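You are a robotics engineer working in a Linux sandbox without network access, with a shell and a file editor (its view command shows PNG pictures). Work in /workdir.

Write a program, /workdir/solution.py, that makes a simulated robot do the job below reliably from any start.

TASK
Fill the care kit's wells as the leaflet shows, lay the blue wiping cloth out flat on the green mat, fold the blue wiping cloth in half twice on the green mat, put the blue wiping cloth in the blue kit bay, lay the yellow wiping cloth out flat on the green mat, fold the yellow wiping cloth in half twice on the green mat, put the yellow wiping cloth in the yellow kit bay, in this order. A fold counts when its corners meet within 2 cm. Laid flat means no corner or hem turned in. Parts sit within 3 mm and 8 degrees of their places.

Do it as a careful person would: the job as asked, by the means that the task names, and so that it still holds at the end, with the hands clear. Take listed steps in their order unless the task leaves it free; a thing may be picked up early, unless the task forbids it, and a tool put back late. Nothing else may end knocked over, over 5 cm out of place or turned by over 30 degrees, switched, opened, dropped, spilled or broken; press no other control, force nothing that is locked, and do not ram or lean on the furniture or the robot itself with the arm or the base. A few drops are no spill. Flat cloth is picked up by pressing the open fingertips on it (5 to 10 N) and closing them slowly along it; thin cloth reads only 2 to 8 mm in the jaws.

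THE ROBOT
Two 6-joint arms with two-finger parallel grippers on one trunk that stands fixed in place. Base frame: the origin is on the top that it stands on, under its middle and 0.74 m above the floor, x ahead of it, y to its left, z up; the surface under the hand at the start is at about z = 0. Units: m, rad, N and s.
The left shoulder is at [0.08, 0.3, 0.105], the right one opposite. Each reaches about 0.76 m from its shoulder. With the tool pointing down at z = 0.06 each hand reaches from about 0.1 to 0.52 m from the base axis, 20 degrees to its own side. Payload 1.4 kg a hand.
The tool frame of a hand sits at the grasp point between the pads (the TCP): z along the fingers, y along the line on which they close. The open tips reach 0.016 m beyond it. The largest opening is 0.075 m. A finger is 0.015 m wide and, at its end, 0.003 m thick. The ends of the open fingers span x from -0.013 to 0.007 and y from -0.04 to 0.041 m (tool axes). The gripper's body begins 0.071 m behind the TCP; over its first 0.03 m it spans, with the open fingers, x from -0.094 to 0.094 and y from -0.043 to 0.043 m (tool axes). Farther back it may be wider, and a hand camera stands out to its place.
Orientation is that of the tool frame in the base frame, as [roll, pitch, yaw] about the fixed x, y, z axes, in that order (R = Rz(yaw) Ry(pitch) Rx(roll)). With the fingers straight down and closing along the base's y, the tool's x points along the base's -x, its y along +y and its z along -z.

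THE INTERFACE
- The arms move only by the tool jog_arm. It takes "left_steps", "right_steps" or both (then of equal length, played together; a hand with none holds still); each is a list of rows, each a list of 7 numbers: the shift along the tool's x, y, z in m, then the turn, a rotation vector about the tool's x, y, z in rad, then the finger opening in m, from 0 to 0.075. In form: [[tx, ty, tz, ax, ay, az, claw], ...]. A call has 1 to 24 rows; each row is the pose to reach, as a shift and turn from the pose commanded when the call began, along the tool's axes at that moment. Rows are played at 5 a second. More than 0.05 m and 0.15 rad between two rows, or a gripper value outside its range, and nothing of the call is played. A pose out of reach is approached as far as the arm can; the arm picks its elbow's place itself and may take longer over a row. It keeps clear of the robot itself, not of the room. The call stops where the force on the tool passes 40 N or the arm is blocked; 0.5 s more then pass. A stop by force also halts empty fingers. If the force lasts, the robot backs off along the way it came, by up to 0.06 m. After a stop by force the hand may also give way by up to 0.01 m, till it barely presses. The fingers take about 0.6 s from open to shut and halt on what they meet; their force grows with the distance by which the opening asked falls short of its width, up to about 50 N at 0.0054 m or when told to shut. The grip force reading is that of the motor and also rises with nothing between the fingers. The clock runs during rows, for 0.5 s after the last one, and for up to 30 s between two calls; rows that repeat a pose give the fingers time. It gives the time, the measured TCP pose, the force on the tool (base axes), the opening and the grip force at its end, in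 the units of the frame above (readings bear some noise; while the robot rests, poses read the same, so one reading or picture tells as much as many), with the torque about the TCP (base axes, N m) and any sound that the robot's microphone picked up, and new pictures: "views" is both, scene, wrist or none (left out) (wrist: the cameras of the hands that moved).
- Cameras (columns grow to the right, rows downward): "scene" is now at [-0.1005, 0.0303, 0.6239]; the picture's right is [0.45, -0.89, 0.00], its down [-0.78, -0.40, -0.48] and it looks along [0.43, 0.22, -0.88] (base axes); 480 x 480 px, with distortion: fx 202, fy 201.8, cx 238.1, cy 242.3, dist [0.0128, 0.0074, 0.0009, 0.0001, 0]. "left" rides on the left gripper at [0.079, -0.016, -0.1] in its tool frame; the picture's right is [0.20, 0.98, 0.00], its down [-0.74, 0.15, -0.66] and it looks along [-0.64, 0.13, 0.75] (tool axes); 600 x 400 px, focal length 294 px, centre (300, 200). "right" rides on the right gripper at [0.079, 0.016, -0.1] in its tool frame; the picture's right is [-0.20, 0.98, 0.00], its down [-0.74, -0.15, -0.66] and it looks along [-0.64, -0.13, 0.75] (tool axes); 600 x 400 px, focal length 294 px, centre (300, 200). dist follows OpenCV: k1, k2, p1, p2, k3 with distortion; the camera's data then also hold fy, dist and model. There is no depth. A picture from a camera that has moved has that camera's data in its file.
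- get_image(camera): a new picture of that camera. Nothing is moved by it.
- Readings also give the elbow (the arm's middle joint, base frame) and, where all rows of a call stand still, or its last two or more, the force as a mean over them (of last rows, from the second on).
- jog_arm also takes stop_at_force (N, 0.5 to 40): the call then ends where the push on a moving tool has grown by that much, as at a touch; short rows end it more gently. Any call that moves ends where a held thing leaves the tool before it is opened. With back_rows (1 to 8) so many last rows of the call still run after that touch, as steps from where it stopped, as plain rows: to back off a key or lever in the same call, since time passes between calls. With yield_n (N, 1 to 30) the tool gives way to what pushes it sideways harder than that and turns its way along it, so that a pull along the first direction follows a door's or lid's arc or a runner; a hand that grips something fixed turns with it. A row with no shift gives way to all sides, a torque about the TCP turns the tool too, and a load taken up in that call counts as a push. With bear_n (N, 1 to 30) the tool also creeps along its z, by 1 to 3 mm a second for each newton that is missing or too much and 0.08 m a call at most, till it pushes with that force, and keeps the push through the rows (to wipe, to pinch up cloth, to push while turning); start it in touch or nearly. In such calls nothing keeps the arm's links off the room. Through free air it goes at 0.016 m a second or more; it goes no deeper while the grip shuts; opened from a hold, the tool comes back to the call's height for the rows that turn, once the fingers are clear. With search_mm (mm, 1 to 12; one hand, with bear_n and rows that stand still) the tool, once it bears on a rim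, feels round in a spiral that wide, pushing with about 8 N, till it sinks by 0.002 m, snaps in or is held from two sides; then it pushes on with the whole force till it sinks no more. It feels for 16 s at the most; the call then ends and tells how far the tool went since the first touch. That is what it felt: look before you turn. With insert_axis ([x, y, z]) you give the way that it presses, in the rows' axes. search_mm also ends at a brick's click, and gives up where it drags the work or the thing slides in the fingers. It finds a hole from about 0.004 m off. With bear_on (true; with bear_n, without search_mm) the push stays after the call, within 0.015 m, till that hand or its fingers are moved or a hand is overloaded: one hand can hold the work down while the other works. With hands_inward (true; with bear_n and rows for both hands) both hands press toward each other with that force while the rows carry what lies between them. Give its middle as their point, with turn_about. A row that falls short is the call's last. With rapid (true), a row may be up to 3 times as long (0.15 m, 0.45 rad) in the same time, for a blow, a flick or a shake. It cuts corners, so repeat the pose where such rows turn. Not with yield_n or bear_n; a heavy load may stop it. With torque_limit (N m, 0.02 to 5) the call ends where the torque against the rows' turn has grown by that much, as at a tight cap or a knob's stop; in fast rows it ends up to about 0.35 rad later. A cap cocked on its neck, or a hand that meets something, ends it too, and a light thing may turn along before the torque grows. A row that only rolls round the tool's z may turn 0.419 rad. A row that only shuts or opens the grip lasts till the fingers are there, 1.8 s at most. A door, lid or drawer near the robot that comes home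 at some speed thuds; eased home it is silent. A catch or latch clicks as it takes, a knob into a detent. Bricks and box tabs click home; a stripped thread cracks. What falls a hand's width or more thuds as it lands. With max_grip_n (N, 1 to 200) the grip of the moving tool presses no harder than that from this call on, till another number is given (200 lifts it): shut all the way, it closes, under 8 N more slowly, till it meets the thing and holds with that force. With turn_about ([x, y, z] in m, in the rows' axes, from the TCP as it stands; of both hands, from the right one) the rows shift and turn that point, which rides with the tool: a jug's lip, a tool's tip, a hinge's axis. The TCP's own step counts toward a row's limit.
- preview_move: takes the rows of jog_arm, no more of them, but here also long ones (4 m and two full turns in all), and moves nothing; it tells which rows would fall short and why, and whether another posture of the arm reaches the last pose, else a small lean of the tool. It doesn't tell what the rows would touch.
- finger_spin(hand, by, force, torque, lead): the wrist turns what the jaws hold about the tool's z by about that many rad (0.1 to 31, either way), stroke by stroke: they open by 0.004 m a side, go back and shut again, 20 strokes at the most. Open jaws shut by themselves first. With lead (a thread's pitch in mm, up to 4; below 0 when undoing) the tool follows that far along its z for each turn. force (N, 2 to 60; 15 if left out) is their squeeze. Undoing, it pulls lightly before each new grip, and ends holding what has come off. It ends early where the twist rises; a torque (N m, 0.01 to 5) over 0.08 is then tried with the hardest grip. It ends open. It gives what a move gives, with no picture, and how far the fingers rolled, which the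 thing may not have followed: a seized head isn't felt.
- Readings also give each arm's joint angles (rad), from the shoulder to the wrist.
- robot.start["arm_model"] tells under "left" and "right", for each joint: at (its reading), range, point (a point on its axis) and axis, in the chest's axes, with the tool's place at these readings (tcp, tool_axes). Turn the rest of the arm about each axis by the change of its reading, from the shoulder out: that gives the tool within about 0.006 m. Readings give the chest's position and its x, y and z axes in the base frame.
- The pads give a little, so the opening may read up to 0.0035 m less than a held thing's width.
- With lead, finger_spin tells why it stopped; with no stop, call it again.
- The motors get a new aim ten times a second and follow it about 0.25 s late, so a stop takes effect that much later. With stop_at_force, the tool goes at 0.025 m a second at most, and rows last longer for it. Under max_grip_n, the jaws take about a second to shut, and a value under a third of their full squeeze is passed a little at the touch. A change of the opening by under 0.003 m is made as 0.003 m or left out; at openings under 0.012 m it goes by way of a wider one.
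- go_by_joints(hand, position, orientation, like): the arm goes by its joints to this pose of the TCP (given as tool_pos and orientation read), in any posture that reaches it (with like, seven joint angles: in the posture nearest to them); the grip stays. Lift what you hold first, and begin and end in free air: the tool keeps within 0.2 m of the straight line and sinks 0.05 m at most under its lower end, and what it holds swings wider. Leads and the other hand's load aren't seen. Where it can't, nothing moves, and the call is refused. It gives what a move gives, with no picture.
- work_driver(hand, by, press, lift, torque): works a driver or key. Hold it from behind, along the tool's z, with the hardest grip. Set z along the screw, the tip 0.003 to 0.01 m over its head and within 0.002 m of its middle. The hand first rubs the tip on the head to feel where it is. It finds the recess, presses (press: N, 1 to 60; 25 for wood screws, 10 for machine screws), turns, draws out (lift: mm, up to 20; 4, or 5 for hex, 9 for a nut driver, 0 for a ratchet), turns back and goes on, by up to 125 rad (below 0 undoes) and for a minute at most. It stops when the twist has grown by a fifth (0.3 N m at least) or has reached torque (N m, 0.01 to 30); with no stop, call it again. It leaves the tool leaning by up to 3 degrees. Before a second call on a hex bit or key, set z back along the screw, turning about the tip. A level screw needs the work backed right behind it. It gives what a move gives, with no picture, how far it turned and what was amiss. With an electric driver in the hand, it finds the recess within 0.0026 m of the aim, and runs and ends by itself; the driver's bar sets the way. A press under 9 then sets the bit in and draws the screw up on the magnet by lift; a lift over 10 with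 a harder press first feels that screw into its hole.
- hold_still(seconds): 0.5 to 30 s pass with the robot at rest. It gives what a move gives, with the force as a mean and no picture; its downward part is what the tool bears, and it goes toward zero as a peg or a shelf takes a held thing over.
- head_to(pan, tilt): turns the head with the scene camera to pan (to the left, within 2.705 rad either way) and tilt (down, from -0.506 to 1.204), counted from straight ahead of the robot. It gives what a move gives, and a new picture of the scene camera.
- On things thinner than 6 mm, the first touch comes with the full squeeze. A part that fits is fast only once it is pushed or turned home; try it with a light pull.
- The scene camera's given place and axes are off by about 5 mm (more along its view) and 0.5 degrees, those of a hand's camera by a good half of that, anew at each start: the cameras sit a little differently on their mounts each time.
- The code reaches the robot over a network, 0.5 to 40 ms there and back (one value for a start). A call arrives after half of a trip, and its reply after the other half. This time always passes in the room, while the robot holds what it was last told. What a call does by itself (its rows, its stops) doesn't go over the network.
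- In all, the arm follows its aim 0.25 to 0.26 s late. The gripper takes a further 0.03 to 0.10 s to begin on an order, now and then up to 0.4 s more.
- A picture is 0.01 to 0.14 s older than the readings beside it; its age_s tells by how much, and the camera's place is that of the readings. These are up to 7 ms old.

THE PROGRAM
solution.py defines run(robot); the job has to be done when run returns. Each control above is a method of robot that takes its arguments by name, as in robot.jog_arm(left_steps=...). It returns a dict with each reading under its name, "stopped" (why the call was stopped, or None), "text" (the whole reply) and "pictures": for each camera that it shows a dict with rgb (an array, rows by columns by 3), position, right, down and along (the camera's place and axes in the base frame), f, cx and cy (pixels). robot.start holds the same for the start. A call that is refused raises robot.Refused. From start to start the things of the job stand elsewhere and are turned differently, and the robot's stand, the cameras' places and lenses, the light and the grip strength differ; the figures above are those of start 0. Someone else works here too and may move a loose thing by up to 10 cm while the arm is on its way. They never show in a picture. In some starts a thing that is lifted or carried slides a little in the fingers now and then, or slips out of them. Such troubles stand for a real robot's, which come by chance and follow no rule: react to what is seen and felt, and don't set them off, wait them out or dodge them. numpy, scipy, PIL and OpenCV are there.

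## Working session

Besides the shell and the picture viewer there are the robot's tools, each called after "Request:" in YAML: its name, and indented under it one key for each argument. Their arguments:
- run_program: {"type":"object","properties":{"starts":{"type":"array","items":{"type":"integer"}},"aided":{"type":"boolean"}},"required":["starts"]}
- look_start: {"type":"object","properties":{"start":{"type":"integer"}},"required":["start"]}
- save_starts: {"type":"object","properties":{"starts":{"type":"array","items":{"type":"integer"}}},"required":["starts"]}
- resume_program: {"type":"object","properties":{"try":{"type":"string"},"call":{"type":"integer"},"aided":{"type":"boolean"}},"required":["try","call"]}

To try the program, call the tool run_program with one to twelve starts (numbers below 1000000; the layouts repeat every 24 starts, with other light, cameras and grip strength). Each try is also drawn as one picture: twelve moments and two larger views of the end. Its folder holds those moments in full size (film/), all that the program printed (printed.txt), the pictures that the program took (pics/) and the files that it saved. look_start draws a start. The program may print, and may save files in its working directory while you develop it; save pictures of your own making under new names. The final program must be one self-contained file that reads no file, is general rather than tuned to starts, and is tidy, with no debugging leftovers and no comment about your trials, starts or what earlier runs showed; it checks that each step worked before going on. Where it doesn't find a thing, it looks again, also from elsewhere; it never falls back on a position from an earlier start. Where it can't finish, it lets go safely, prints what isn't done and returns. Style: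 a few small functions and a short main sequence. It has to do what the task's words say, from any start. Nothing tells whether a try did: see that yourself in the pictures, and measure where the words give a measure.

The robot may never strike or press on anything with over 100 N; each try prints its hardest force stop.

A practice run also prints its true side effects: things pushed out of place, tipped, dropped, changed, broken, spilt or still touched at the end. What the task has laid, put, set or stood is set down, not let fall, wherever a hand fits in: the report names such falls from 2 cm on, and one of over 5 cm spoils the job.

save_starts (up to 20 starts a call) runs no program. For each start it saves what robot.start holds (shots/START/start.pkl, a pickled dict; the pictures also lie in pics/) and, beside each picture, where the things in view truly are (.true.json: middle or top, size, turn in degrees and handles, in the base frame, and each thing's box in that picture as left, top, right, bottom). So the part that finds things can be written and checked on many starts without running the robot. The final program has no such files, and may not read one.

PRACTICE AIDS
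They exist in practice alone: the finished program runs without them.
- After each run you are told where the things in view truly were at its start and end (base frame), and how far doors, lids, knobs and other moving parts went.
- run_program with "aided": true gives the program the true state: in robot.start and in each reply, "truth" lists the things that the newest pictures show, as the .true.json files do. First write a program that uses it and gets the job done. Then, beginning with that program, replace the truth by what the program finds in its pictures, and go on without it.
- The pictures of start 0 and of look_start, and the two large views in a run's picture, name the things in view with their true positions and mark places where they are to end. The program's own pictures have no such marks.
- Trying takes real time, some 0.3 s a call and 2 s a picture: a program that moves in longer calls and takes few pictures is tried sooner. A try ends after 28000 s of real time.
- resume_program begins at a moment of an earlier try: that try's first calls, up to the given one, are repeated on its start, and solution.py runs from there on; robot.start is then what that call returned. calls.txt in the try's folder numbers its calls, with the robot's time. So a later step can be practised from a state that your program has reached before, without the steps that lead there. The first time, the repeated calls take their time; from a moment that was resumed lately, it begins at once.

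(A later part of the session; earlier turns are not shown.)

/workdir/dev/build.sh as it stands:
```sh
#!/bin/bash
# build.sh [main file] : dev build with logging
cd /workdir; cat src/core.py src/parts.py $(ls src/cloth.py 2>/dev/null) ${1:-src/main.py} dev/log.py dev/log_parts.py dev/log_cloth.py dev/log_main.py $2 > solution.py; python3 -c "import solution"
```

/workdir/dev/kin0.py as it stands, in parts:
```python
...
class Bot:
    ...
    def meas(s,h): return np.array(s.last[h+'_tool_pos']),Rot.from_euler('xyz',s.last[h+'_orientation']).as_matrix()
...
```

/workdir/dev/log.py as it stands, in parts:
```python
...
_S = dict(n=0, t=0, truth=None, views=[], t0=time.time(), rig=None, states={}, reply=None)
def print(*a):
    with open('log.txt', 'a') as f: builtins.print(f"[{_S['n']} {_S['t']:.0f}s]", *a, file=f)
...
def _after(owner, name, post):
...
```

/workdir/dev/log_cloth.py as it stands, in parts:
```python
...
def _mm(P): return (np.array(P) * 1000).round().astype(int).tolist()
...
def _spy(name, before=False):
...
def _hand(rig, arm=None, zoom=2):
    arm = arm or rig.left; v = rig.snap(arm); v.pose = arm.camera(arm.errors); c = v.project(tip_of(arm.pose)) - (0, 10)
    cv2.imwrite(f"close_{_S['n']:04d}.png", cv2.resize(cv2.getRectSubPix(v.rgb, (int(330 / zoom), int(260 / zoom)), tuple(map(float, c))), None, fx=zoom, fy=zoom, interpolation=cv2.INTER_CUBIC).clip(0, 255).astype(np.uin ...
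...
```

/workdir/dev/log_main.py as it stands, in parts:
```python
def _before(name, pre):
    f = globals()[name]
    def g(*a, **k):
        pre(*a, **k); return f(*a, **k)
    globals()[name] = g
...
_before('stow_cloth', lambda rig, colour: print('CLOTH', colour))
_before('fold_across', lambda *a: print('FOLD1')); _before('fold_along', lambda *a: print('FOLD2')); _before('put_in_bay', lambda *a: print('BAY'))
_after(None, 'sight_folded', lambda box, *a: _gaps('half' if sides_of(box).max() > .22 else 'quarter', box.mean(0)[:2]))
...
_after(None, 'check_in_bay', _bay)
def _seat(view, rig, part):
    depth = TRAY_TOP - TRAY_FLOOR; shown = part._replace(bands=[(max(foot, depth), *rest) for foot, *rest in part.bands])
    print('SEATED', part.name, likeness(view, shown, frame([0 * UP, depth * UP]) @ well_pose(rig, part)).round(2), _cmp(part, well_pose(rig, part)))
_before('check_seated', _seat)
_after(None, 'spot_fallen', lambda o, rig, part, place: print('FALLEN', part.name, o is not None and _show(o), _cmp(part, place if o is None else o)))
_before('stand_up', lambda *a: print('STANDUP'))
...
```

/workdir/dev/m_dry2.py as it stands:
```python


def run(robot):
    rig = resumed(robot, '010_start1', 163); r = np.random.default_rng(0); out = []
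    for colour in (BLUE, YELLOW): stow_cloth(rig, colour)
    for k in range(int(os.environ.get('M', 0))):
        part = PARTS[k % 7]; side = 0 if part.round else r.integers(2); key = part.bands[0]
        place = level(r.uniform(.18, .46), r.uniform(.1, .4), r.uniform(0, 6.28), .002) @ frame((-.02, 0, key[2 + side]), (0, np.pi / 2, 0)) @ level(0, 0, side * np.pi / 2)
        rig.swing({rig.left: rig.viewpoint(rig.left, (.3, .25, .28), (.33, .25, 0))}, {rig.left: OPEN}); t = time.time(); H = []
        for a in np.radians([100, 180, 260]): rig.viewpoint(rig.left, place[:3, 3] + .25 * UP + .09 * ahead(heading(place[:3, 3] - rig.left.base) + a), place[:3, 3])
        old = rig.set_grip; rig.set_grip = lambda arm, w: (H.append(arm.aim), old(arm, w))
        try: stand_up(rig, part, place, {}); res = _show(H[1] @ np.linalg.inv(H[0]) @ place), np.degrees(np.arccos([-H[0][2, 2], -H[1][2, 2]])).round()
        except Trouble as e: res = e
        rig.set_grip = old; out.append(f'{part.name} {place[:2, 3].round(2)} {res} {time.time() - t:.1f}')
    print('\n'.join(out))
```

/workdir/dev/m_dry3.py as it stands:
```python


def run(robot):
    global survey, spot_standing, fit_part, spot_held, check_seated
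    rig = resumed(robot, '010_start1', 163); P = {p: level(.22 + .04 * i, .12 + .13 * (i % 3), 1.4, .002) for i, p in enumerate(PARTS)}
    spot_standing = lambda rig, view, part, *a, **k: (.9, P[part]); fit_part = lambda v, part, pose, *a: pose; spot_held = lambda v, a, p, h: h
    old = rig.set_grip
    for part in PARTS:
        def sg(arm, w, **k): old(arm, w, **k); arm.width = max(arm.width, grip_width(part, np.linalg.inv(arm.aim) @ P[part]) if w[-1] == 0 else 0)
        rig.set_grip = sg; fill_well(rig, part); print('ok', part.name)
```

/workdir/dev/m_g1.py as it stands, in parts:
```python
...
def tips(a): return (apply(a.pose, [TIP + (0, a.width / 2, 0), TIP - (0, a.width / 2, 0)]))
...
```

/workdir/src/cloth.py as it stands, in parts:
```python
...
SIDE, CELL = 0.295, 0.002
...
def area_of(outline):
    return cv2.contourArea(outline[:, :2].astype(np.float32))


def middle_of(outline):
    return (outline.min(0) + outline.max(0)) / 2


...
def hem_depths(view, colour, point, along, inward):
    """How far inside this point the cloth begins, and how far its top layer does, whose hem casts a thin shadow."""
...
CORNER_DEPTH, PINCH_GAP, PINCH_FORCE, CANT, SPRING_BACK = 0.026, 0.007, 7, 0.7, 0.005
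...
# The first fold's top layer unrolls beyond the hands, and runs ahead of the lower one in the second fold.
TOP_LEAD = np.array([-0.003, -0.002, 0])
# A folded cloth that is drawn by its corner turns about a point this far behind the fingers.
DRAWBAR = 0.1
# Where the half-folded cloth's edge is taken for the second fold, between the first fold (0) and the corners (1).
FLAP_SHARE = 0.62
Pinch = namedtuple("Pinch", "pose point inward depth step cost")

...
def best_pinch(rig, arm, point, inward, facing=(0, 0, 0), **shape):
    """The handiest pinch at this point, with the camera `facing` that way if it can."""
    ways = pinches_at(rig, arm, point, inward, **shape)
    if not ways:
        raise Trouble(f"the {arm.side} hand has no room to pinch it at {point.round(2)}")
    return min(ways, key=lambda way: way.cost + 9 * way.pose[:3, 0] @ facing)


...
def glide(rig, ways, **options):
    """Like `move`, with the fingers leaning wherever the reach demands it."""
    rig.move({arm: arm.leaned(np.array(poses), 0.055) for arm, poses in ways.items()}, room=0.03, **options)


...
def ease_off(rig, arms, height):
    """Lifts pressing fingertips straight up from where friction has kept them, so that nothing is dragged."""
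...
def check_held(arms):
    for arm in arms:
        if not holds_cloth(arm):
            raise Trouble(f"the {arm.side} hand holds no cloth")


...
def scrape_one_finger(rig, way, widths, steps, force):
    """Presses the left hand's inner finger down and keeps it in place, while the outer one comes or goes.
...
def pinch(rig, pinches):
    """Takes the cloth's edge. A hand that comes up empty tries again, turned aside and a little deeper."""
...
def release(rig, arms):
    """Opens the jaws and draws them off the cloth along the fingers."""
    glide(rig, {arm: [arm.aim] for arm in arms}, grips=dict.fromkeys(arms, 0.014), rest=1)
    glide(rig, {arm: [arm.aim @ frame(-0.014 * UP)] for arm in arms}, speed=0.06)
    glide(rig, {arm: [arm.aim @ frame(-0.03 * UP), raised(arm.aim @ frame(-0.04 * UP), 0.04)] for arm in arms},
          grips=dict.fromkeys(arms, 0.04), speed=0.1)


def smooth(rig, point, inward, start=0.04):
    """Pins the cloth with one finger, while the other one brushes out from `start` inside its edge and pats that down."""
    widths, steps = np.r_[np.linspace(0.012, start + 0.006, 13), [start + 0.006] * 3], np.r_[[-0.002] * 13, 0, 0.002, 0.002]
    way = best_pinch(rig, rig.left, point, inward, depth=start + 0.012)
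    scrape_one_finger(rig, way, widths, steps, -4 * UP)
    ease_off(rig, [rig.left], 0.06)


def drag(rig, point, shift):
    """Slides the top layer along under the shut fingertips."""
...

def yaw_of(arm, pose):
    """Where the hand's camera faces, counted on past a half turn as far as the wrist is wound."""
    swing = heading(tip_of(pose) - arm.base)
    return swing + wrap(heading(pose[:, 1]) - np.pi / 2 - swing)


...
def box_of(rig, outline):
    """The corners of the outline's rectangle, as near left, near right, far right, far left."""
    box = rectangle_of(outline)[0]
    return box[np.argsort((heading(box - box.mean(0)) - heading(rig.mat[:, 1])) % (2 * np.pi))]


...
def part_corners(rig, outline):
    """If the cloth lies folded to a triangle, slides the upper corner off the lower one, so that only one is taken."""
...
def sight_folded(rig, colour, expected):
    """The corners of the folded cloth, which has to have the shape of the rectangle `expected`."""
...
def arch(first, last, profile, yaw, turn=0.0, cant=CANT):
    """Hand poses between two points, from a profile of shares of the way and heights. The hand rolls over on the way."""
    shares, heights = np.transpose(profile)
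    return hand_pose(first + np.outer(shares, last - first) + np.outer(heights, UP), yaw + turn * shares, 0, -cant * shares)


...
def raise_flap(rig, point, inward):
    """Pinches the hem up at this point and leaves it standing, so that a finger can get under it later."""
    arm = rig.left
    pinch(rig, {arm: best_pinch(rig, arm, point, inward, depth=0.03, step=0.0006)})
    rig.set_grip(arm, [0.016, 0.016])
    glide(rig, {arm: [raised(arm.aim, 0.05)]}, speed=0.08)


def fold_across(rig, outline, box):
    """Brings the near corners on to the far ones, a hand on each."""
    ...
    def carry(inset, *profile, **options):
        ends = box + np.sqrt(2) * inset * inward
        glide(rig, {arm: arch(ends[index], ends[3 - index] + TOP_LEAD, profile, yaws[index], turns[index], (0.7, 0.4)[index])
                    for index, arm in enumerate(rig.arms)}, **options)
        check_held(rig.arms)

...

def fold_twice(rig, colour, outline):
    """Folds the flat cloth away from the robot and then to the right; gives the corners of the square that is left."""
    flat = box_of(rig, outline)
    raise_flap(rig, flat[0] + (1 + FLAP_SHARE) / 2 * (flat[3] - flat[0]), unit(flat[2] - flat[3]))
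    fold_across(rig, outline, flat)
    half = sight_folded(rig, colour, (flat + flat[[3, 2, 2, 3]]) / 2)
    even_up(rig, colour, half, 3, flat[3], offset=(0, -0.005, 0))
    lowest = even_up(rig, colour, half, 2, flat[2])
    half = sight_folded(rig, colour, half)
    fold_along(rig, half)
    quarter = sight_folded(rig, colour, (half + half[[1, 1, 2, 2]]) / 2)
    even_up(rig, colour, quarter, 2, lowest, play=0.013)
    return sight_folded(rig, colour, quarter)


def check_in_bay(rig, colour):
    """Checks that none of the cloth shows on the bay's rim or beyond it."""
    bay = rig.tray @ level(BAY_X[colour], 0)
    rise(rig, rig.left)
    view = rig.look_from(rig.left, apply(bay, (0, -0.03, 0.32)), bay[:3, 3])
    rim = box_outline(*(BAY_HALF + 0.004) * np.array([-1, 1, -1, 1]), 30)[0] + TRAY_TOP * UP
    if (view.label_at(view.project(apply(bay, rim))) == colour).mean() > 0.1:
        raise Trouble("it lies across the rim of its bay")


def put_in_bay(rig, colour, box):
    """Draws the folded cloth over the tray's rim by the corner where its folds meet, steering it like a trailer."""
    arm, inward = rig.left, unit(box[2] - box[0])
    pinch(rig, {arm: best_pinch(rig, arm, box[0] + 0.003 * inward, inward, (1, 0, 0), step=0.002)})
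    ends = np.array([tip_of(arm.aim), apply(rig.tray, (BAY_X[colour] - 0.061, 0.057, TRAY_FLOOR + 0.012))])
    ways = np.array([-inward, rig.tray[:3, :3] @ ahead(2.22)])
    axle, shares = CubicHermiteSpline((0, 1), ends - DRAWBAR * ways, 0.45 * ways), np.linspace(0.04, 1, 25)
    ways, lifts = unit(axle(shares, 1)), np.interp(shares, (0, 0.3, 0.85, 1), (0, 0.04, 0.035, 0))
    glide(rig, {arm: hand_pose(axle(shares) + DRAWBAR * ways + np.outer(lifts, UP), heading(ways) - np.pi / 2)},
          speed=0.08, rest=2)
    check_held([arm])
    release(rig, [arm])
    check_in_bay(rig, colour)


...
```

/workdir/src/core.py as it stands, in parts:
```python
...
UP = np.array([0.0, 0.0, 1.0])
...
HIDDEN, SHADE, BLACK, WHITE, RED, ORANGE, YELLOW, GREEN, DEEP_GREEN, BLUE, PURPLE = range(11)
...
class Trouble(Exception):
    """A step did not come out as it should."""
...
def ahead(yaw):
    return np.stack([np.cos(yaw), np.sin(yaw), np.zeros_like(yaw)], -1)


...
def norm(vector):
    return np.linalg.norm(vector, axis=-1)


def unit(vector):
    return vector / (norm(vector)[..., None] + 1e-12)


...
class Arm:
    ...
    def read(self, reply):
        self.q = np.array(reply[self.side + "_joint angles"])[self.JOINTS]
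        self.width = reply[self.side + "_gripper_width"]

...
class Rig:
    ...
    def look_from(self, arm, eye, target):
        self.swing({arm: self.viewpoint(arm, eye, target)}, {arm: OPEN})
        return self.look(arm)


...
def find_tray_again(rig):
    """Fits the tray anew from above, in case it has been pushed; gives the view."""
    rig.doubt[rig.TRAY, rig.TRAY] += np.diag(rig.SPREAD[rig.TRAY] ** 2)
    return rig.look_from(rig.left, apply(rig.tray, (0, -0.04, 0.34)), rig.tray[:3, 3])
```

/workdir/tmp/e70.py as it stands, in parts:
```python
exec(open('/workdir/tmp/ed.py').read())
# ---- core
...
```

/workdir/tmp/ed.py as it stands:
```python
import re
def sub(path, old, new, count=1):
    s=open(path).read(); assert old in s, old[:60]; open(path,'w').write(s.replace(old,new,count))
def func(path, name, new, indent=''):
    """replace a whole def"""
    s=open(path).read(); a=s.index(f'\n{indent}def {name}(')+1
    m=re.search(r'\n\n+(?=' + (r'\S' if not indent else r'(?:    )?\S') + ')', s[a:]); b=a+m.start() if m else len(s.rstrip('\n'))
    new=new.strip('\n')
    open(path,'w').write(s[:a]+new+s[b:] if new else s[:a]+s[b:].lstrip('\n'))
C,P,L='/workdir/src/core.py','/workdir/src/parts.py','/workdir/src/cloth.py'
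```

View /workdir/tmp/a.png

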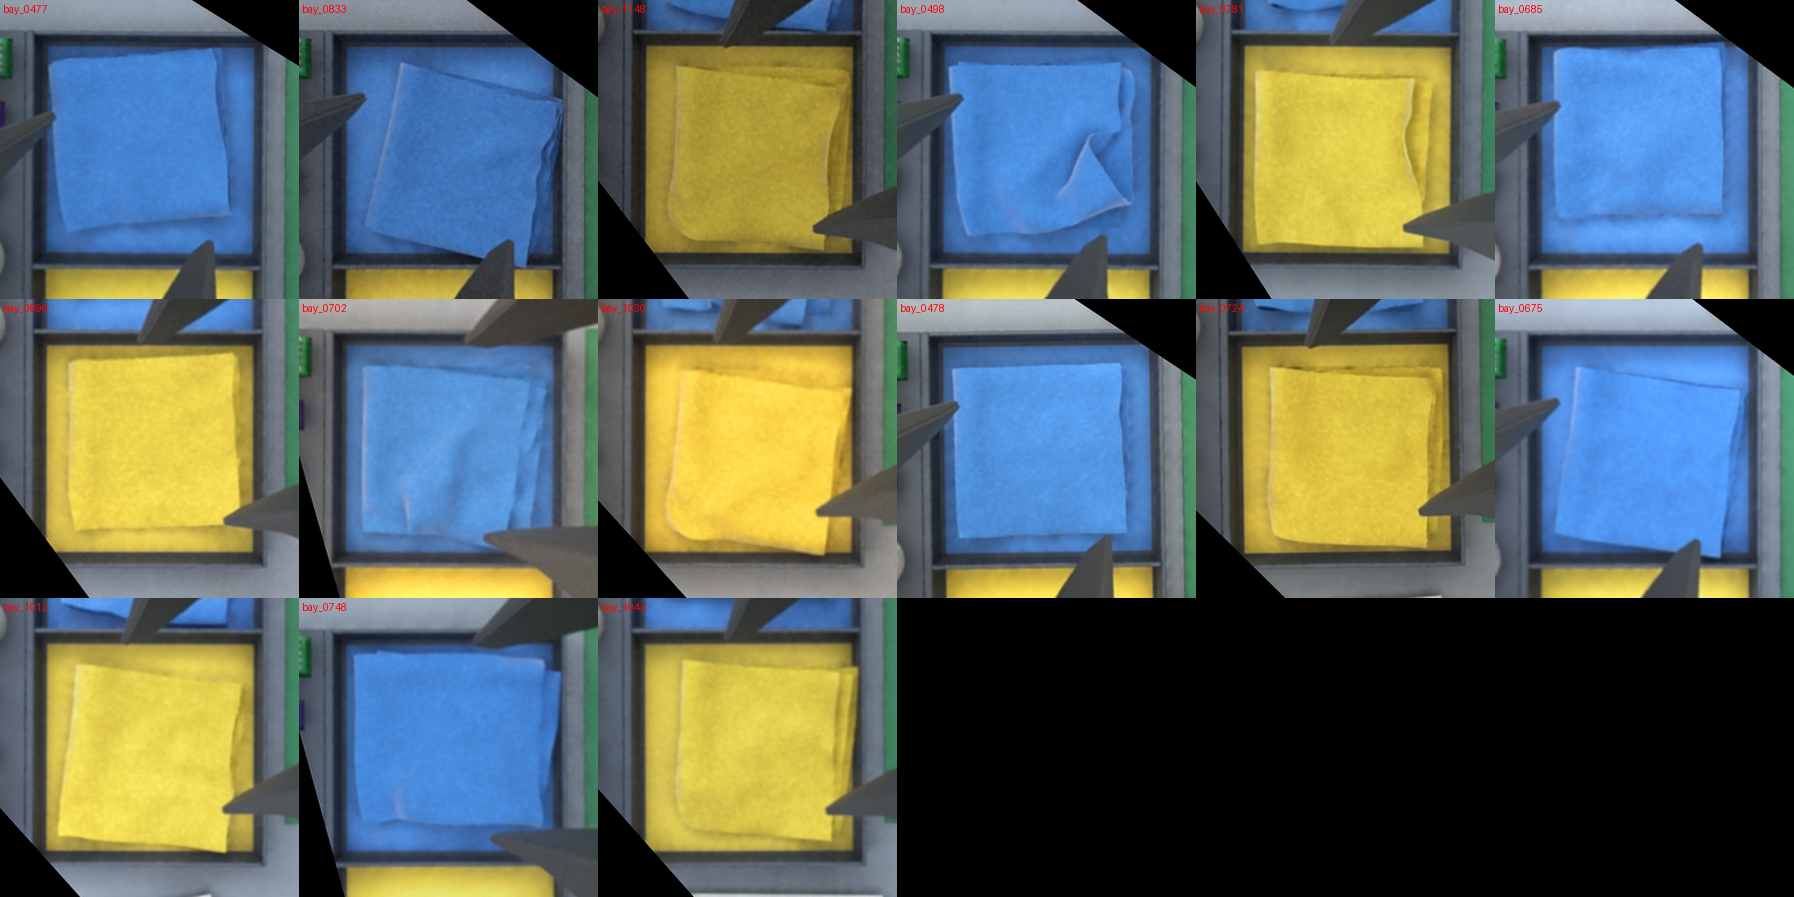

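```bash
cd /workdir
cat > tmp/e71.py <<'EOF'
exec(open('/workdir/tmp/ed.py').read())
func(L,'even_up','''
def hems_at(box, index):
    """The directions in which the two sides leave this corner."""
    return unit(box[[index - 1, index - 3]] - box[index])


def sight_corner(rig, colour, box, index):
    """Takes a close look at one corner of the folded cloth; gives the corner of all layers together, and the top one's."""
    corner, ways = box[index], hems_at(box, index)
    view = rig.look_from(rig.left, corner + 0.03 * ways.sum(0) + 0.24 * UP, corner)
    depths = [hem_depths(view, colour, corner + 0.018 * along, along, inward) for inward, along in (ways, ways[::-1])]
    return corner + np.transpose(depths) @ ways


def even_up(rig, colour, box, index, lower, offset=0):
    """Smooths one corner of the upper half and slides it to `offset` from the lower one, which was last seen at `lower`.

    Gives where the lower one is now."""
    ways = hems_at(box, index)
    for attempt in range(4):
        rim, top = sight_corner(rig, colour, box, index)
        lower = rim + np.clip(ways @ (lower - rim), 0, np.where(ways @ (top - rim) > 0.002, 0.004, 1)) @ ways
        miss = lower + offset - top
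        if attempt == 0:
            smooth(rig, top, unit(ways.sum(0)))
        elif norm(miss) < 0.004 + 0.003 * attempt:
            return lower
        elif attempt < 3:
            drag(rig, top + 0.025 * ways.sum(0), miss)
    raise Trouble("its corners would not meet")


def close_corners(rig, colour, box, lowest):
    """Smooths the top of the twice-folded cloth until its corners meet the lowest one, with enough to spare for the way."""
    ways = hems_at(box, 2)
    smooth(rig, box[2] + FLAP_FROM_CORNER * ways[0], ways[1])
    rim, top = sight_corner(rig, colour, box, 2)
    for attempt in range(3):
        behind = ways @ (top - rim)
        if attempt and behind.max() > 0.009:
            along, inward = ways[behind.argsort()]
            top = top - behind.max() * inward
            slide_out(rig, top + 0.02 * along, inward, behind.max())
        smooth(rig, top, unit(ways.sum(0)))
        rim, top = sight_corner(rig, colour, box, 2)
        if norm([rim - top, rim - lowest, top + LOST_ON_THE_WAY * ways.sum(0) - lowest]).max() < 0.015 + 0.0015 * attempt:
            return
    raise Trouble("its corners would not meet")
''')
sub(L,'''def yaw_of(arm, pose):''','''def slide_out(rig, point, inward, behind):
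    """Pins the lower layers at this point of their edge, while the other finger brings up the top one, which lies `behind`."""
    way = best_pinch(rig, rig.left, point + (behind + 0.009) * inward, -inward, depth=behind + 0.005)
    scrape_one_finger(rig, way, np.linspace(way.depth + PINCH_GAP, 0.012, 7), -0.002, -4 * UP)
    ease_off(rig, [rig.left], 0.06)


def yaw_of(arm, pose):''')
sub(L,'''# Where the half-folded cloth's edge is taken for the second fold, between the first fold (0) and the corners (1).
FLAP_SHARE = 0.62
''','''# Drawing it also pulls its top layer back from both hems by about this much.
LOST_ON_THE_WAY = 0.007
# How far from its corners the half-folded cloth's edge is taken for the second fold.
FLAP_FROM_CORNER = 0.056
''')
func(L,'fold_along','''
def fold_along(rig, box, left, right):
    """Brings the left edge on to the right one, so that the lower half's corners `left` and `right` meet."""
    arm, (_, down_left), (down_right, _) = rig.left, hems_at(box, 3), hems_at(box, 2)
    first = box[3] + ((left - box[3]) @ down_left + FLAP_FROM_CORNER) * down_left
    last = right + FLAP_FROM_CORNER * down_right
    inward = unit(last - first)
    pinch(rig, {arm: best_pinch(rig, arm, first, inward, (1, 0, 0), depth=0.034, step=0.0012)})
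    profile = (0.05, 0.025), (0.25, 0.044), (0.5, 0.05), (0.7, 0.04), (0.87, 0.028), (1, 0.012)
    glide(rig, {arm: arch(first + 0.032 * inward, last - 0.024 * inward, profile, yaw_of(arm, arm.aim), cant=CANT2)}, speed=0.08, rest=3)
    check_held([arm])
    release(rig, [arm])
''')
sub(L,'FLAP_FROM_CORNER = 0.056\n','FLAP_FROM_CORNER = 0.05\nCANT2, APEX = 0.7, 0.003\n')
func(L,'fold_twice','''
def fold_twice(rig, colour, outline):
    """Folds the flat cloth away from the robot and then to the right; gives the corners of the square that is left."""
    flat = box_of(rig, outline)
    right, left = outline[KDTree(outline).query(flat[2:])[1]]
    inward, along = hems_at(flat, 3)
    left = left + 0.005 * along  # The flap takes up this much of the hem.
    raise_flap(rig, flat[3] + (FLAP_FROM_CORNER + 0.006) * along, inward)
    fold_across(rig, outline, flat)
    half = sight_folded(rig, colour, (flat + flat[[3, 2, 2, 3]]) / 2)
    left = even_up(rig, colour, half, 3, left, offset=0.006 * inward - 0.002 * along)
    right = even_up(rig, colour, half, 2, right)
    half = sight_folded(rig, colour, half)
    fold_along(rig, half, left, right)
    quarter = sight_folded(rig, colour, (half + half[[1, 1, 2, 2]]) / 2)
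    close_corners(rig, colour, quarter, right)
    return sight_folded(rig, colour, quarter)
''')
sub(L,"TOP_LEAD = np.array([-0.003, -0.002, 0])","TOP_LEAD = np.array([(-0.006, -0.002, 0), (-0.001, -0.004, 0)])")
sub(L,"ends[3 - index] + TOP_LEAD,","ends[3 - index] + TOP_LEAD[index],")
sub(L,"box[0] + 0.003 * inward, inward, (1, 0, 0), step=0.002","box[0] + APEX * inward, inward, (1, 0, 0), step=0.002")
sub(L,"    arm, inward = rig.left, unit(box[2] - box[0])\n","    arm, inward = rig.left, unit(box[2] - box[0])\n    find_tray_again(rig)\n")
sub(L,"BAY_X[colour] - 0.061, 0.057,","BAY_X[colour] - 0.056, 0.062,")
sub(L,"ahead(2.22)","ahead(2.255)")
sub(L,"== colour).mean() > 0.1:","== colour).mean() > 0.2:")
EOF
python3 tmp/e71.py && grep -n "FLAP_SHARE" src/*.py
python3 - <<'EOF'
import re
s=open('/workdir/dev/log_main.py').read()
a=s.index('def _seat'); b=s.index("_after(None, 'spot_fallen'")
open('/workdir/dev/log_main.py','w').write(s[:a]+s[b:])
EOF
cat dev/log_parts.py
```

```text
def _cmp(part, pose):
    t = _true(part.name); P = _W() @ pose
    if not t: return ''
    return f"vs truth {((apply(P, UP * part.bands[-1][1] / 2) - t[0]['centre']) * 1000).round(1)} tilt {np.degrees(np.arccos(min(1,P[2, 2]))):.1f}/{t[0].get('tilt')}" + ('' if part.round else f" yaw {np.degrees(heading(P[:, 0])):.0f}/{t[0]['yaw']}")
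_after(None, 'survey', lambda o, rig, wanted: print('survey missing', [p.name for p in wanted if p not in o]))
_after(None, 'plan_carry', lambda o, rig, part, place, goal, others: print('PLAN', part.name, place[:2, 3], o and [(np.degrees(heading(-p[:, 0])).round(), np.degrees(np.arccos(-p[2, 2])).round()) for p in o].__repr__().replace('np.float64','')))
_after(None, 'take_part', lambda o, rig, part, *a: print(' took', rig.left.width, _cmp(part, rig.left.pose @ o)))
_after(None, 'spot_held', lambda o, view, arm, part, hold: (_S.update(hold=o, part=part), print(' held v', view.meta['k'], 'slid', _show(o @ np.linalg.inv(hold)), seek_edges(view, part, tool_in(view, arm) @ o, 1)[1].mean().round(2), 'shot', _show(np.linalg.inv(arm.pose @ o) @ tool_in(view, arm) @ o), _cmp(part, tool_in(view, arm) @ o))))
def _foot(o, rig, **k):
    if _S.get('part'):
        T = rig.left.pose @ _S['hold']; print('    foot', ((T - well_pose(rig, _S['part']))[:3, 3] * 1000).round(1), np.degrees(T[:2, 2]).round(1), _S['reply']['left_ft_force'], rig.left.width)
        if rig.left.grip > 0: _S['part'] = None
_after(Rig, 'jog', _foot)
```

```bash
cd /workdir && cat > dev/x_batch.py <<'EOF'
_K = int(os.getcwd().split('start')[-1]) if 'start' in os.getcwd() else 0
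_nip = nip
def nip(rig, pinches):
    _nip(rig, pinches)
    if any(w.step > .001 for w in pinches.values()): _hand(rig)
def _soft(name, post=None):
    f = globals()[name]
    def g(*a):
        try: f(*a)
        except Trouble as t:
            print('SOFT', name, t)
            if post: post(None, *a)
    globals()[name] = g
_soft('check_in_bay', _bay)
def _variant(rig, colour):
    global CANT2, APEX
    CANT2, APEX = (.7, .95)[(_K + (colour == BLUE)) % 2], (.003, .010)[(_K // 2 + (colour == BLUE)) % 2]; print('VARIANT', CANT2, APEX)
_before('stow_cloth', _variant)
_before('slide_out', lambda rig, p, i, b: print('  SLIDE', _mm(p[:2]), i.round(1), round(b * 1000)))
_spy('slide_out')
_before('even_up', lambda rig, c, box, i, lower, **k: print('  LOWER', i, _mm(lower[:2])))
_before('fold_along', lambda rig, box, left, right: print('  LOWERS', _mm(left[:2]), _mm(right[:2])))
_before('lay_by_one', lambda *a: print('  LAYONE'))
def _force(rig, colour, box):
    if colour == YELLOW and time.time() - _S['t0'] < 52 * 60 and not _S.get('forced'):
        _S['forced'] = True; ways = hems_at(box, 2); rim, top = sight_corner(rig, colour, box, 2); behind = ways @ (top - rim)
        if behind.max() > .006 or os.environ.get('DRY'):
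            along, inward = ways[behind.argsort()]; slide_out(rig, top - behind.max() * inward + .02 * along, inward, behind.max())
        raise Trouble('FORCED')
_before('put_in_bay', _force)
EOF
sed -i 's/, check_seated//' dev/m_dry3.py
dev/build.sh dev/m_dry2.py dev/x_batch.py && N=070 FROM=f,N,N,Q,Q python3 dev/dry.py 040_start9 | cut -c1-170 | tail -32; dev/build.sh dev/m_dry3.py && N=070 python3 dev/dry.py 040_start9 | cut -c1-150 | tail -8
```

```text
[433 364s]   SMOOTH [498, 379] () {}
[435 366s]   LOWER 2 [469, 86]
[445 382s]   ONE [469, 86] inner off [8, 2, 1, 0, 0] z out/in [[-8.4, -9.5], [-8.3, -9.9], [-8.3, -10.2], [-8.4, -10.3], [-10.6, -8.6]] w 0.046
[446 383s]   SMOOTH [469, 86] () {}
[452 387s] half [[463, 516, 5], [438, 497, 35], [463, 469, 22], [459, 504, 5]] sides [43, 40, 39, 13] open 0.25 top 0.044 
[452 387s] RESULT half [13, 22] [13, 37]
[452 387s]   LOWERS [494, 380] [469, 86]
[452 387s] FOLD2
[452 387s] PINCH [('left', [443, 371], 'yaw', -5, 'tilt', 2, 0.0)]
[458 396s]   ONE [444, 385] inner off [13, 4, 3] z out/in [[-15.5, -12.8], [-14.9, -13.4], [-14.3, -14.0]] w 0.003
[459 397s]   nip [('left', 0.003)]
[460 397s]   widths [0.003]
[461 401s]   release at [[421, 114, 16]] aim [[421, 114, 16]] [0.003]
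[468 408s] quarter [[254, -129, 2], [176, -70, 1], [148, 62, 30], [34, -69, 6]] sides [97, 138, 175, 227] open 0.31 top 0.053 
[468 408s] RESULT quarter 227 227
[476 419s]   ONE [419, 91] inner off [3, 1, 0, 0, 0] z out/in [[-6.6, -8.2], [-6.5, -8.3], [-6.5, -8.4], [-6.5, -8.5], [-8.6, -6.6]] w 0.046
[477 421s]   SMOOTH [419, 91] () {}
[487 433s]   ONE [469, 86] inner off [8, 2, 1, 0, 0] z out/in [[-8.4, -9.5], [-8.3, -9.9], [-8.3, -10.2], [-8.4, -10.3], [-10.6, -8.6]] w 0.046
[488 434s]   SMOOTH [469, 86] () {}
[494 438s] quarter [[254, -129, 2], [176, -70, 1], [148, 62, 30], [34, -69, 6]] sides [97, 138, 175, 227] open 0.31 top 0.053 
[494 438s] RESULT quarter 227 227
[494 438s] BAY
[496 441s] PINCH [('left', [345, 237], 'yaw', 39, 'tilt', 4, 0.0)]
[501 450s]   ONE [339, 245] inner off [4, 3] z out/in [[-7.3, -5.3], [-6.6, -6.2]] w 0.003
[502 451s]   nip [('left', 0.003)]
[503 451s]   widths [0.003]
[505 459s]   release at [[153, 614, 16]] aim [[153, 614, 16]] [0.003]
[511 466s] bay [[463, 516, 5], [438, 497, 35], [463, 469, 22], [459, 504, 5]] sides [43, 40, 39, 13] open 0.25 top 0.044 
[511 466s] RESULT bay 47 50
[511 466s] 
[511 466s] END real 9 cpu 10 pics 62

[383 366s] PLAN cleaner bottle [0.22 0.12] [((-50.0), (6.0)), ((80.0), (6.0))]
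[389 375s]  took 0.042 vs truth [  76.8 -576.8   -2. ] tilt 0.0/0
[419 425s] survey missing []
[419 425s] PLAN cleaner bottle [0.22 0.12] [((-50.0), (6.0)), ((80.0), (6.0))]
[425 435s]  took 0.042 vs truth [  76.8 -576.8   -2. ] tilt 0.0/0
[449 474s] Traceback run:1708 > run:1651 > fill_well:997 Trouble('it would not go in')
[449 474s] END real 7 cpu 7 pics 63
```

```bash
cd /workdir && sed -i 's/global survey, /global holds_part, survey, /; s/spot_held = lambda v, a, p, h: h/spot_held = lambda v, a, p, h: h; holds_part = lambda arm: arm.grip == 0/' dev/m_dry3.py && dev/build.sh dev/m_dry3.py && N=070 python3 dev/dry.py 040_start9 >/dev/null; grep -E "ok|Seek|Trace|END" /tmp/070_start1/log.txt | cut -c1-150 | head; dev/build.sh dev/m_dry2.py dev/x_batch.py && N=070 M=7 FROM=3,7,11,f,N,N,Q,Q python3 dev/dry.py 040_start9 > /dev/null;  grep -E "SLIDE|FORCED|Trace|END|again|VARIANT|LOGERR|DRAG|LAYONE|bottle|brush|pot" /tmp/070_start1/log.txt | cut -c1-150 | head -30
```

```text
[173 18s]  took 0.042 vs truth [  76.8 -576.8   -2. ] tilt 0.0/0
[182 34s] ok cleaner bottle
[191 47s]  took 0.032 
[200 62s] ok defoamer bottle
[208 75s]  took 0.028 
[216 86s] ok test strip tube
[225 101s]  took 0.048 
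[234 115s] ok grease pot
[243 130s]  took 0.0406 
[252 142s] ok drain stopperTraceback (most recent call last):
  File "/workdir/dev/dry.py", line 32, in <module>
    import itertools; O=pickle.load(open("/workdir/tmp/outlines.pkl","rb")); O=itertools.cycle([RECT[k] if k in RECT else O[int(k)] for k in os.environ.get("FROM","7").split(",")]); S.sight_cloth=lambda rig,*a,**k:(S.overlook(rig,np.array([.33,.24,0])),next(O))[1]
                                                                                                                          ~^^^^^^^^
IndexError: list index out of range
```

```bash
cd /workdir && cat dev/lays.py | head -40; cat dev/outl.py | head -20; cat dev/off.py
```

```text
import re,glob,sys,numpy as np,os
R=[]
for f in sum([sorted(glob.glob(f'runs/{r}_start*/log.txt')) for r in sys.argv[1].split(',')],[]):
    L=open(f).read().split('\n'); cur=None; first=False
    for a,b in zip(L,L[1:]):
        if 'SIGHT' in a:
            ar=float(re.search(r'area (\S+)',a).group(1)); t=re.search(r'truth (\[\[.*?\]\]) sides',b)
            if cur and 'w' in cur: cur['after']=ar; R.append(cur)
            cur=dict(run=f.split('/')[1],n=int(a.split()[0][1:]),area=ar,P=t and np.array(eval(t.group(1))),nips=0)
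        if 'FOLD' in a or 'BAY' in a: cur=None
        if cur and 'PINCH' in a: cur['p']=[x[1] for x in eval(a.split('PINCH ')[1])]
        if cur and ' nip ' in a: cur['nips']+=1
        if cur and 'widths' in a: cur['w']=eval(a.split('widths ')[1])
if __name__=='__main__':
  for r in R:
    if .32<r['area']<.7:
        near=None if r['P'] is None else [''.join(str(i) for i in range(4) if np.linalg.norm(r['P'][i,:2]-p)<27) or '-' for p in r['p']]
        print(r['run'][:3],r['run'][9:],r['n'],r['area'],'->',r['after'],near,[round(w*1e4) for w in r['w']],r['nips'],int(np.linalg.norm(np.subtract(r['p'][0],r['p'][-1]))))
"""outl.py RUNGLOB out.pkl : outlines of all sightings"""
exec(open('/workdir/dev/off.py').read())
O=[]
for run in sorted(os.path.basename(p) for p in glob.glob(f'/workdir/runs/{sys.argv[1]}*')):
    colour=BLUE
    for l in open(f'/workdir/runs/{run}/log.txt'):
        if 'CLOTH' in l: colour=int(l.split()[-1])
        if 'SIGHT v' in l:
            k=int(l.split()[4]); v,s=getview(run,k),getview(run,k-1)
            cov=[ndimage.binary_dilation(e.labels==HIDDEN,iterations=4) for e in (v,s)]
            v.labels=np.select([~cov[0],~cov[1]],[v.labels,s.labels],HIDDEN)
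            o=cloth_outline(v.rig,v.label_at(v.project(TABLE)),colour)
            if o is not None: O.append((run,int(l[1:].split()[0]),colour,o))
            if v.meta['cam']=='left': np.save('/workdir/tmp/hid.npy',v.labels==HIDDEN)
pickle.dump(O,open(sys.argv[2],'wb')); print(len(O))
"""offline helper: exec this; views(run) rebuilds the registered views of a dev run"""
import sys,glob,pickle,json,os,time
sys.path.insert(0,'/workdir/dev'); from viz import *
exec(''.join(open(f'/workdir/src/{n}.py').read() for n in ('core','parts','cloth') if os.path.exists(f'/workdir/src/{n}.py')))
np.set_printoptions(suppress=True,linewidth=200,precision=3)
_D={}
def dev(run):
    if run not in _D: _D[run]=pickle.load(open(f'/workdir/runs/{run}/dev.pkl','rb'))
    return _D[run]
class FakeArm: base=np.array([.06,.3,0])
def getview(run,k):
    d=dev(run); m=d['views'][k]; k=m['k']
    fs=sorted(glob.glob(f'/workdir/runs/{run}/pics/*.png'),key=lambda f:int(os.path.basename(f).split('_')[0]))[-len(d['views']):]
    f=fs[k]; assert m['cam'] in f,(f,m['cam'])
    j=json.load(open(f[:-4]+'.json')); P=m['pose']
    pic=dict(rgb=cv2.imread(f)[...,::-1],f=m['focal'][0],fy=m['focal'][1],cx=m['centre'][0]+.5,cy=m['centre'][1]+.5,position=P[:3,3],right=P[:3,0],down=P[:3,1],along=P[:3,2])
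    if 'dist' in j: pic['dist']=j['dist']
    v=View(pic); v.labels[np.unpackbits(m['hidden']).reshape(v.labels.shape)>0]=HIDDEN; v.meta=m; v.file=f
    class G: mat=m['mat']; tray=m['tray']; left=FakeArm
    v.rig=G; v.W=level(.335,.25)@np.linalg.inv(m['mat'])
    return v
def dots(im,px,c,s=1,r=1):
    for p in np.reshape(px,(-1,2)): cv2.circle(im,(int(round((p[0]+.5)*s-.5)),int(round((p[1]+.5)*s-.5))),r,c,-1)
def crop_part(v,part,pose,s=3,R=100):
    im=cv2.resize(v.rgb,None,fx=s,fy=s,interpolation=cv2.INTER_CUBIC).clip(0,255).astype(np.uint8); lb=cv2.resize(PAL[v.labels],None,fx=s,fy=s,interpolation=cv2.INTER_NEAREST)
    pts,found,px,n=seek_edges(v,part,pose,3)
    dots(im,v.project(apply(pose,pts)),(255,0,0),s,2); dots(im,px,(0,255,255),s,2)
    c=v.project(apply(pose,UP*part.bands[-1][1]/2))*s
    return [cv2.getRectSubPix(i,(2*R*s*3//4,2*R*s*3//4),tuple(map(float,c))) for i in (im,lb)]
```

```bash
cd /workdir && timeout 550 python3 dev/outl.py 069 tmp/outlines.pkl && cat > tmp/t5.py <<'EOF'
exec(open('/workdir/dev/off.py').read())
O=pickle.load(open('tmp/outlines.pkl','rb')); hits=[]
drag=lambda rig,p,s: hits.append((k,p,s))
for k,(run,n,c,o) in enumerate(O): part_corners(None,o)
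print(len(O),len(hits),[h[0] for h in hits])
ims=[]
for k,p,s in hits[:32]:
    run,n,c,o=O[k]; im=cv2.imread(f'runs/{run}/top_{n:04d}.png'); m=middle_of(o)
    f=lambda q:(int(240+(m[1]-q[1])*1000),int(220+(m[0]-q[0])*1000))
    cv2.arrowedLine(im,f(p),f(p+s),(0,0,0),3); cv2.putText(im,f'{run[9:]}@{n}',(5,25),0,.9,(0,0,255),2); ims.append(cv2.resize(im,None,fx=.5,fy=.5,interpolation=cv2.INTER_AREA))
while len(ims)%8: ims.append(ims[0]*0)
cv2.imwrite('tmp/a.png',np.vstack([np.hstack(ims[i:i+8]) for i in range(0,len(ims),8)]))
EOF
python3 tmp/t5.py
```

```text
262Traceback (most recent call last):
  File "/workdir/tmp/t5.py", line 4, in <module>
    for k,(run,n,c,o) in enumerate(O): part_corners(None,o)
                                       ~~~~~~~~~~~~^^^^^^^^
  File "<string>", line 1446, in part_corners
cv2.error: OpenCV(4.12.0) /io/opencv/modules/imgproc/src/min_enclosing_triangle.cpp:611: error: (-3:Internal error) The position of side B could not be determined, because gamma(b) could not be computed. in function 'updateSideB'
```

View /workdir/tmp/a.png

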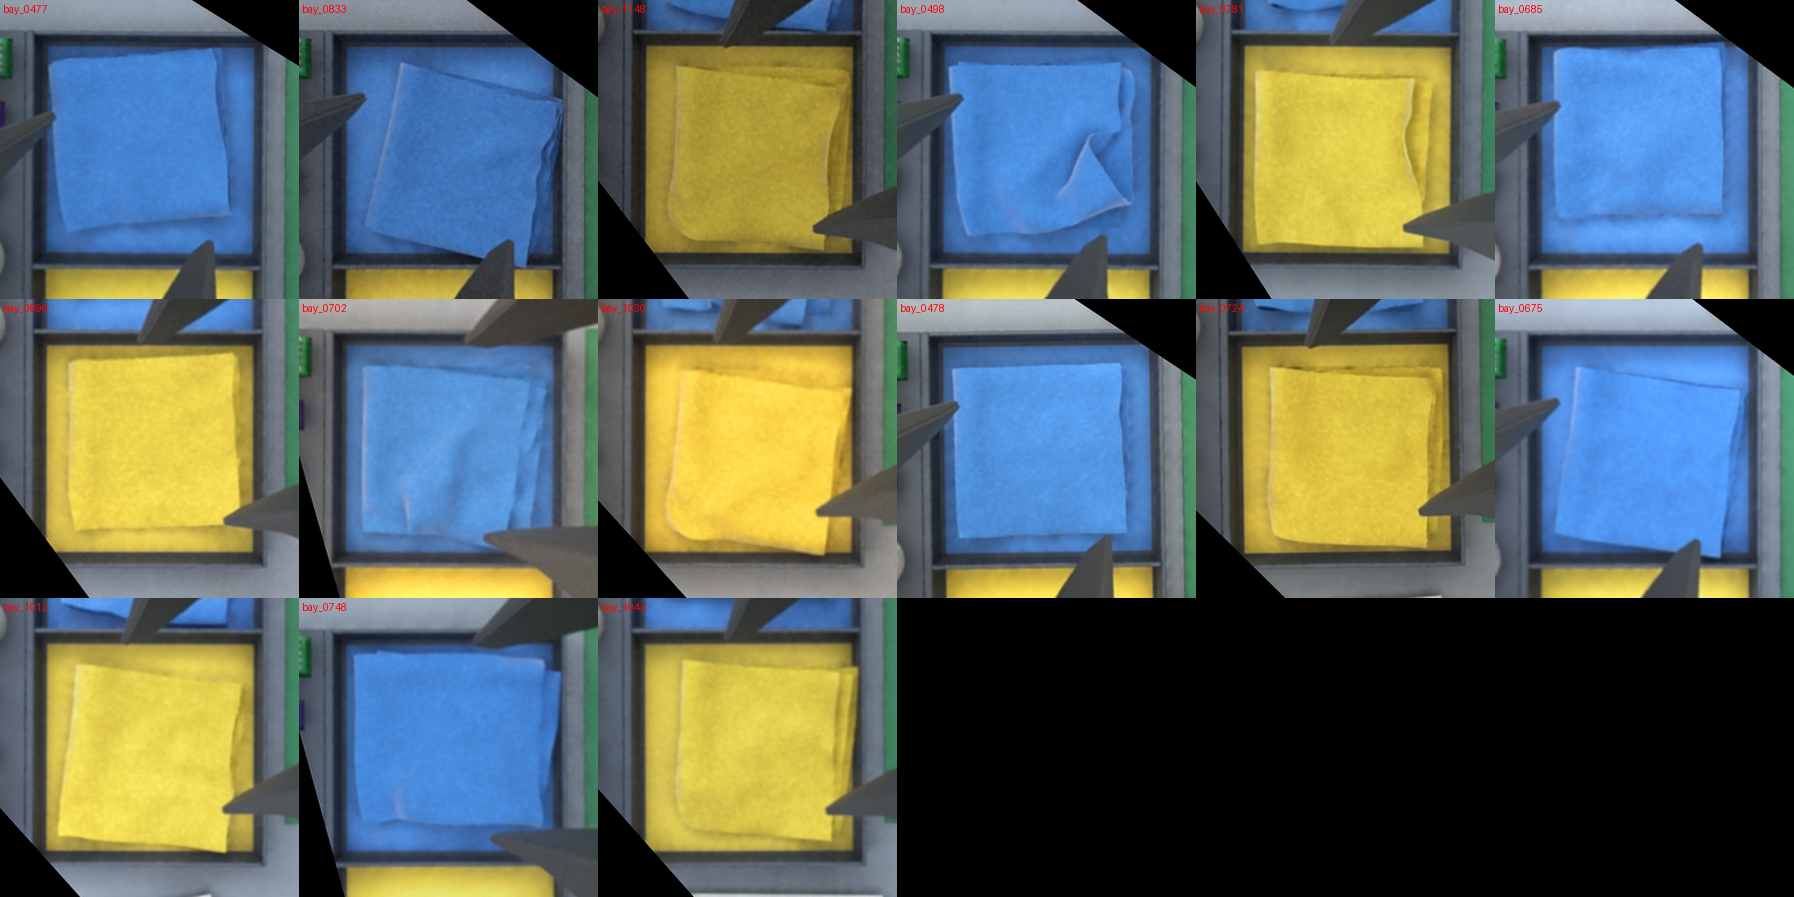

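```bash
cd /workdir && cat > tmp/e72.py <<'EOF'
exec(open('/workdir/tmp/ed.py').read())
func(L,'part_corners','''
def part_corners(rig, outline):
    """If the cloth lies folded to a triangle, slides the upper corner off the lower one, so that only one is taken."""
    ends = outline[list(divmod(norm(outline[:, None] - outline).argmax(), len(outline)))]
    areas = norm(np.cross(outline - ends[0], outline - ends[1])) / 2
    if 0.4 * SIDE ** 2 < area_of(outline) < 1.3 * areas.max() and norm(ends[0] - ends[1]) > 1.2 * SIDE:
        apex = outline[areas.argmax()]
        inward = unit(ends.mean(0) - apex)
        drag(rig, apex + 0.035 * inward, 0.04 * inward)
''')
EOF
python3 tmp/e72.py; python3 tmp/t5.py
```

```text
262 17 [1, 11, 44, 46, 59, 119, 120, 137, 147, 148, 164, 176, 196, 197, 218, 231, 253]
```

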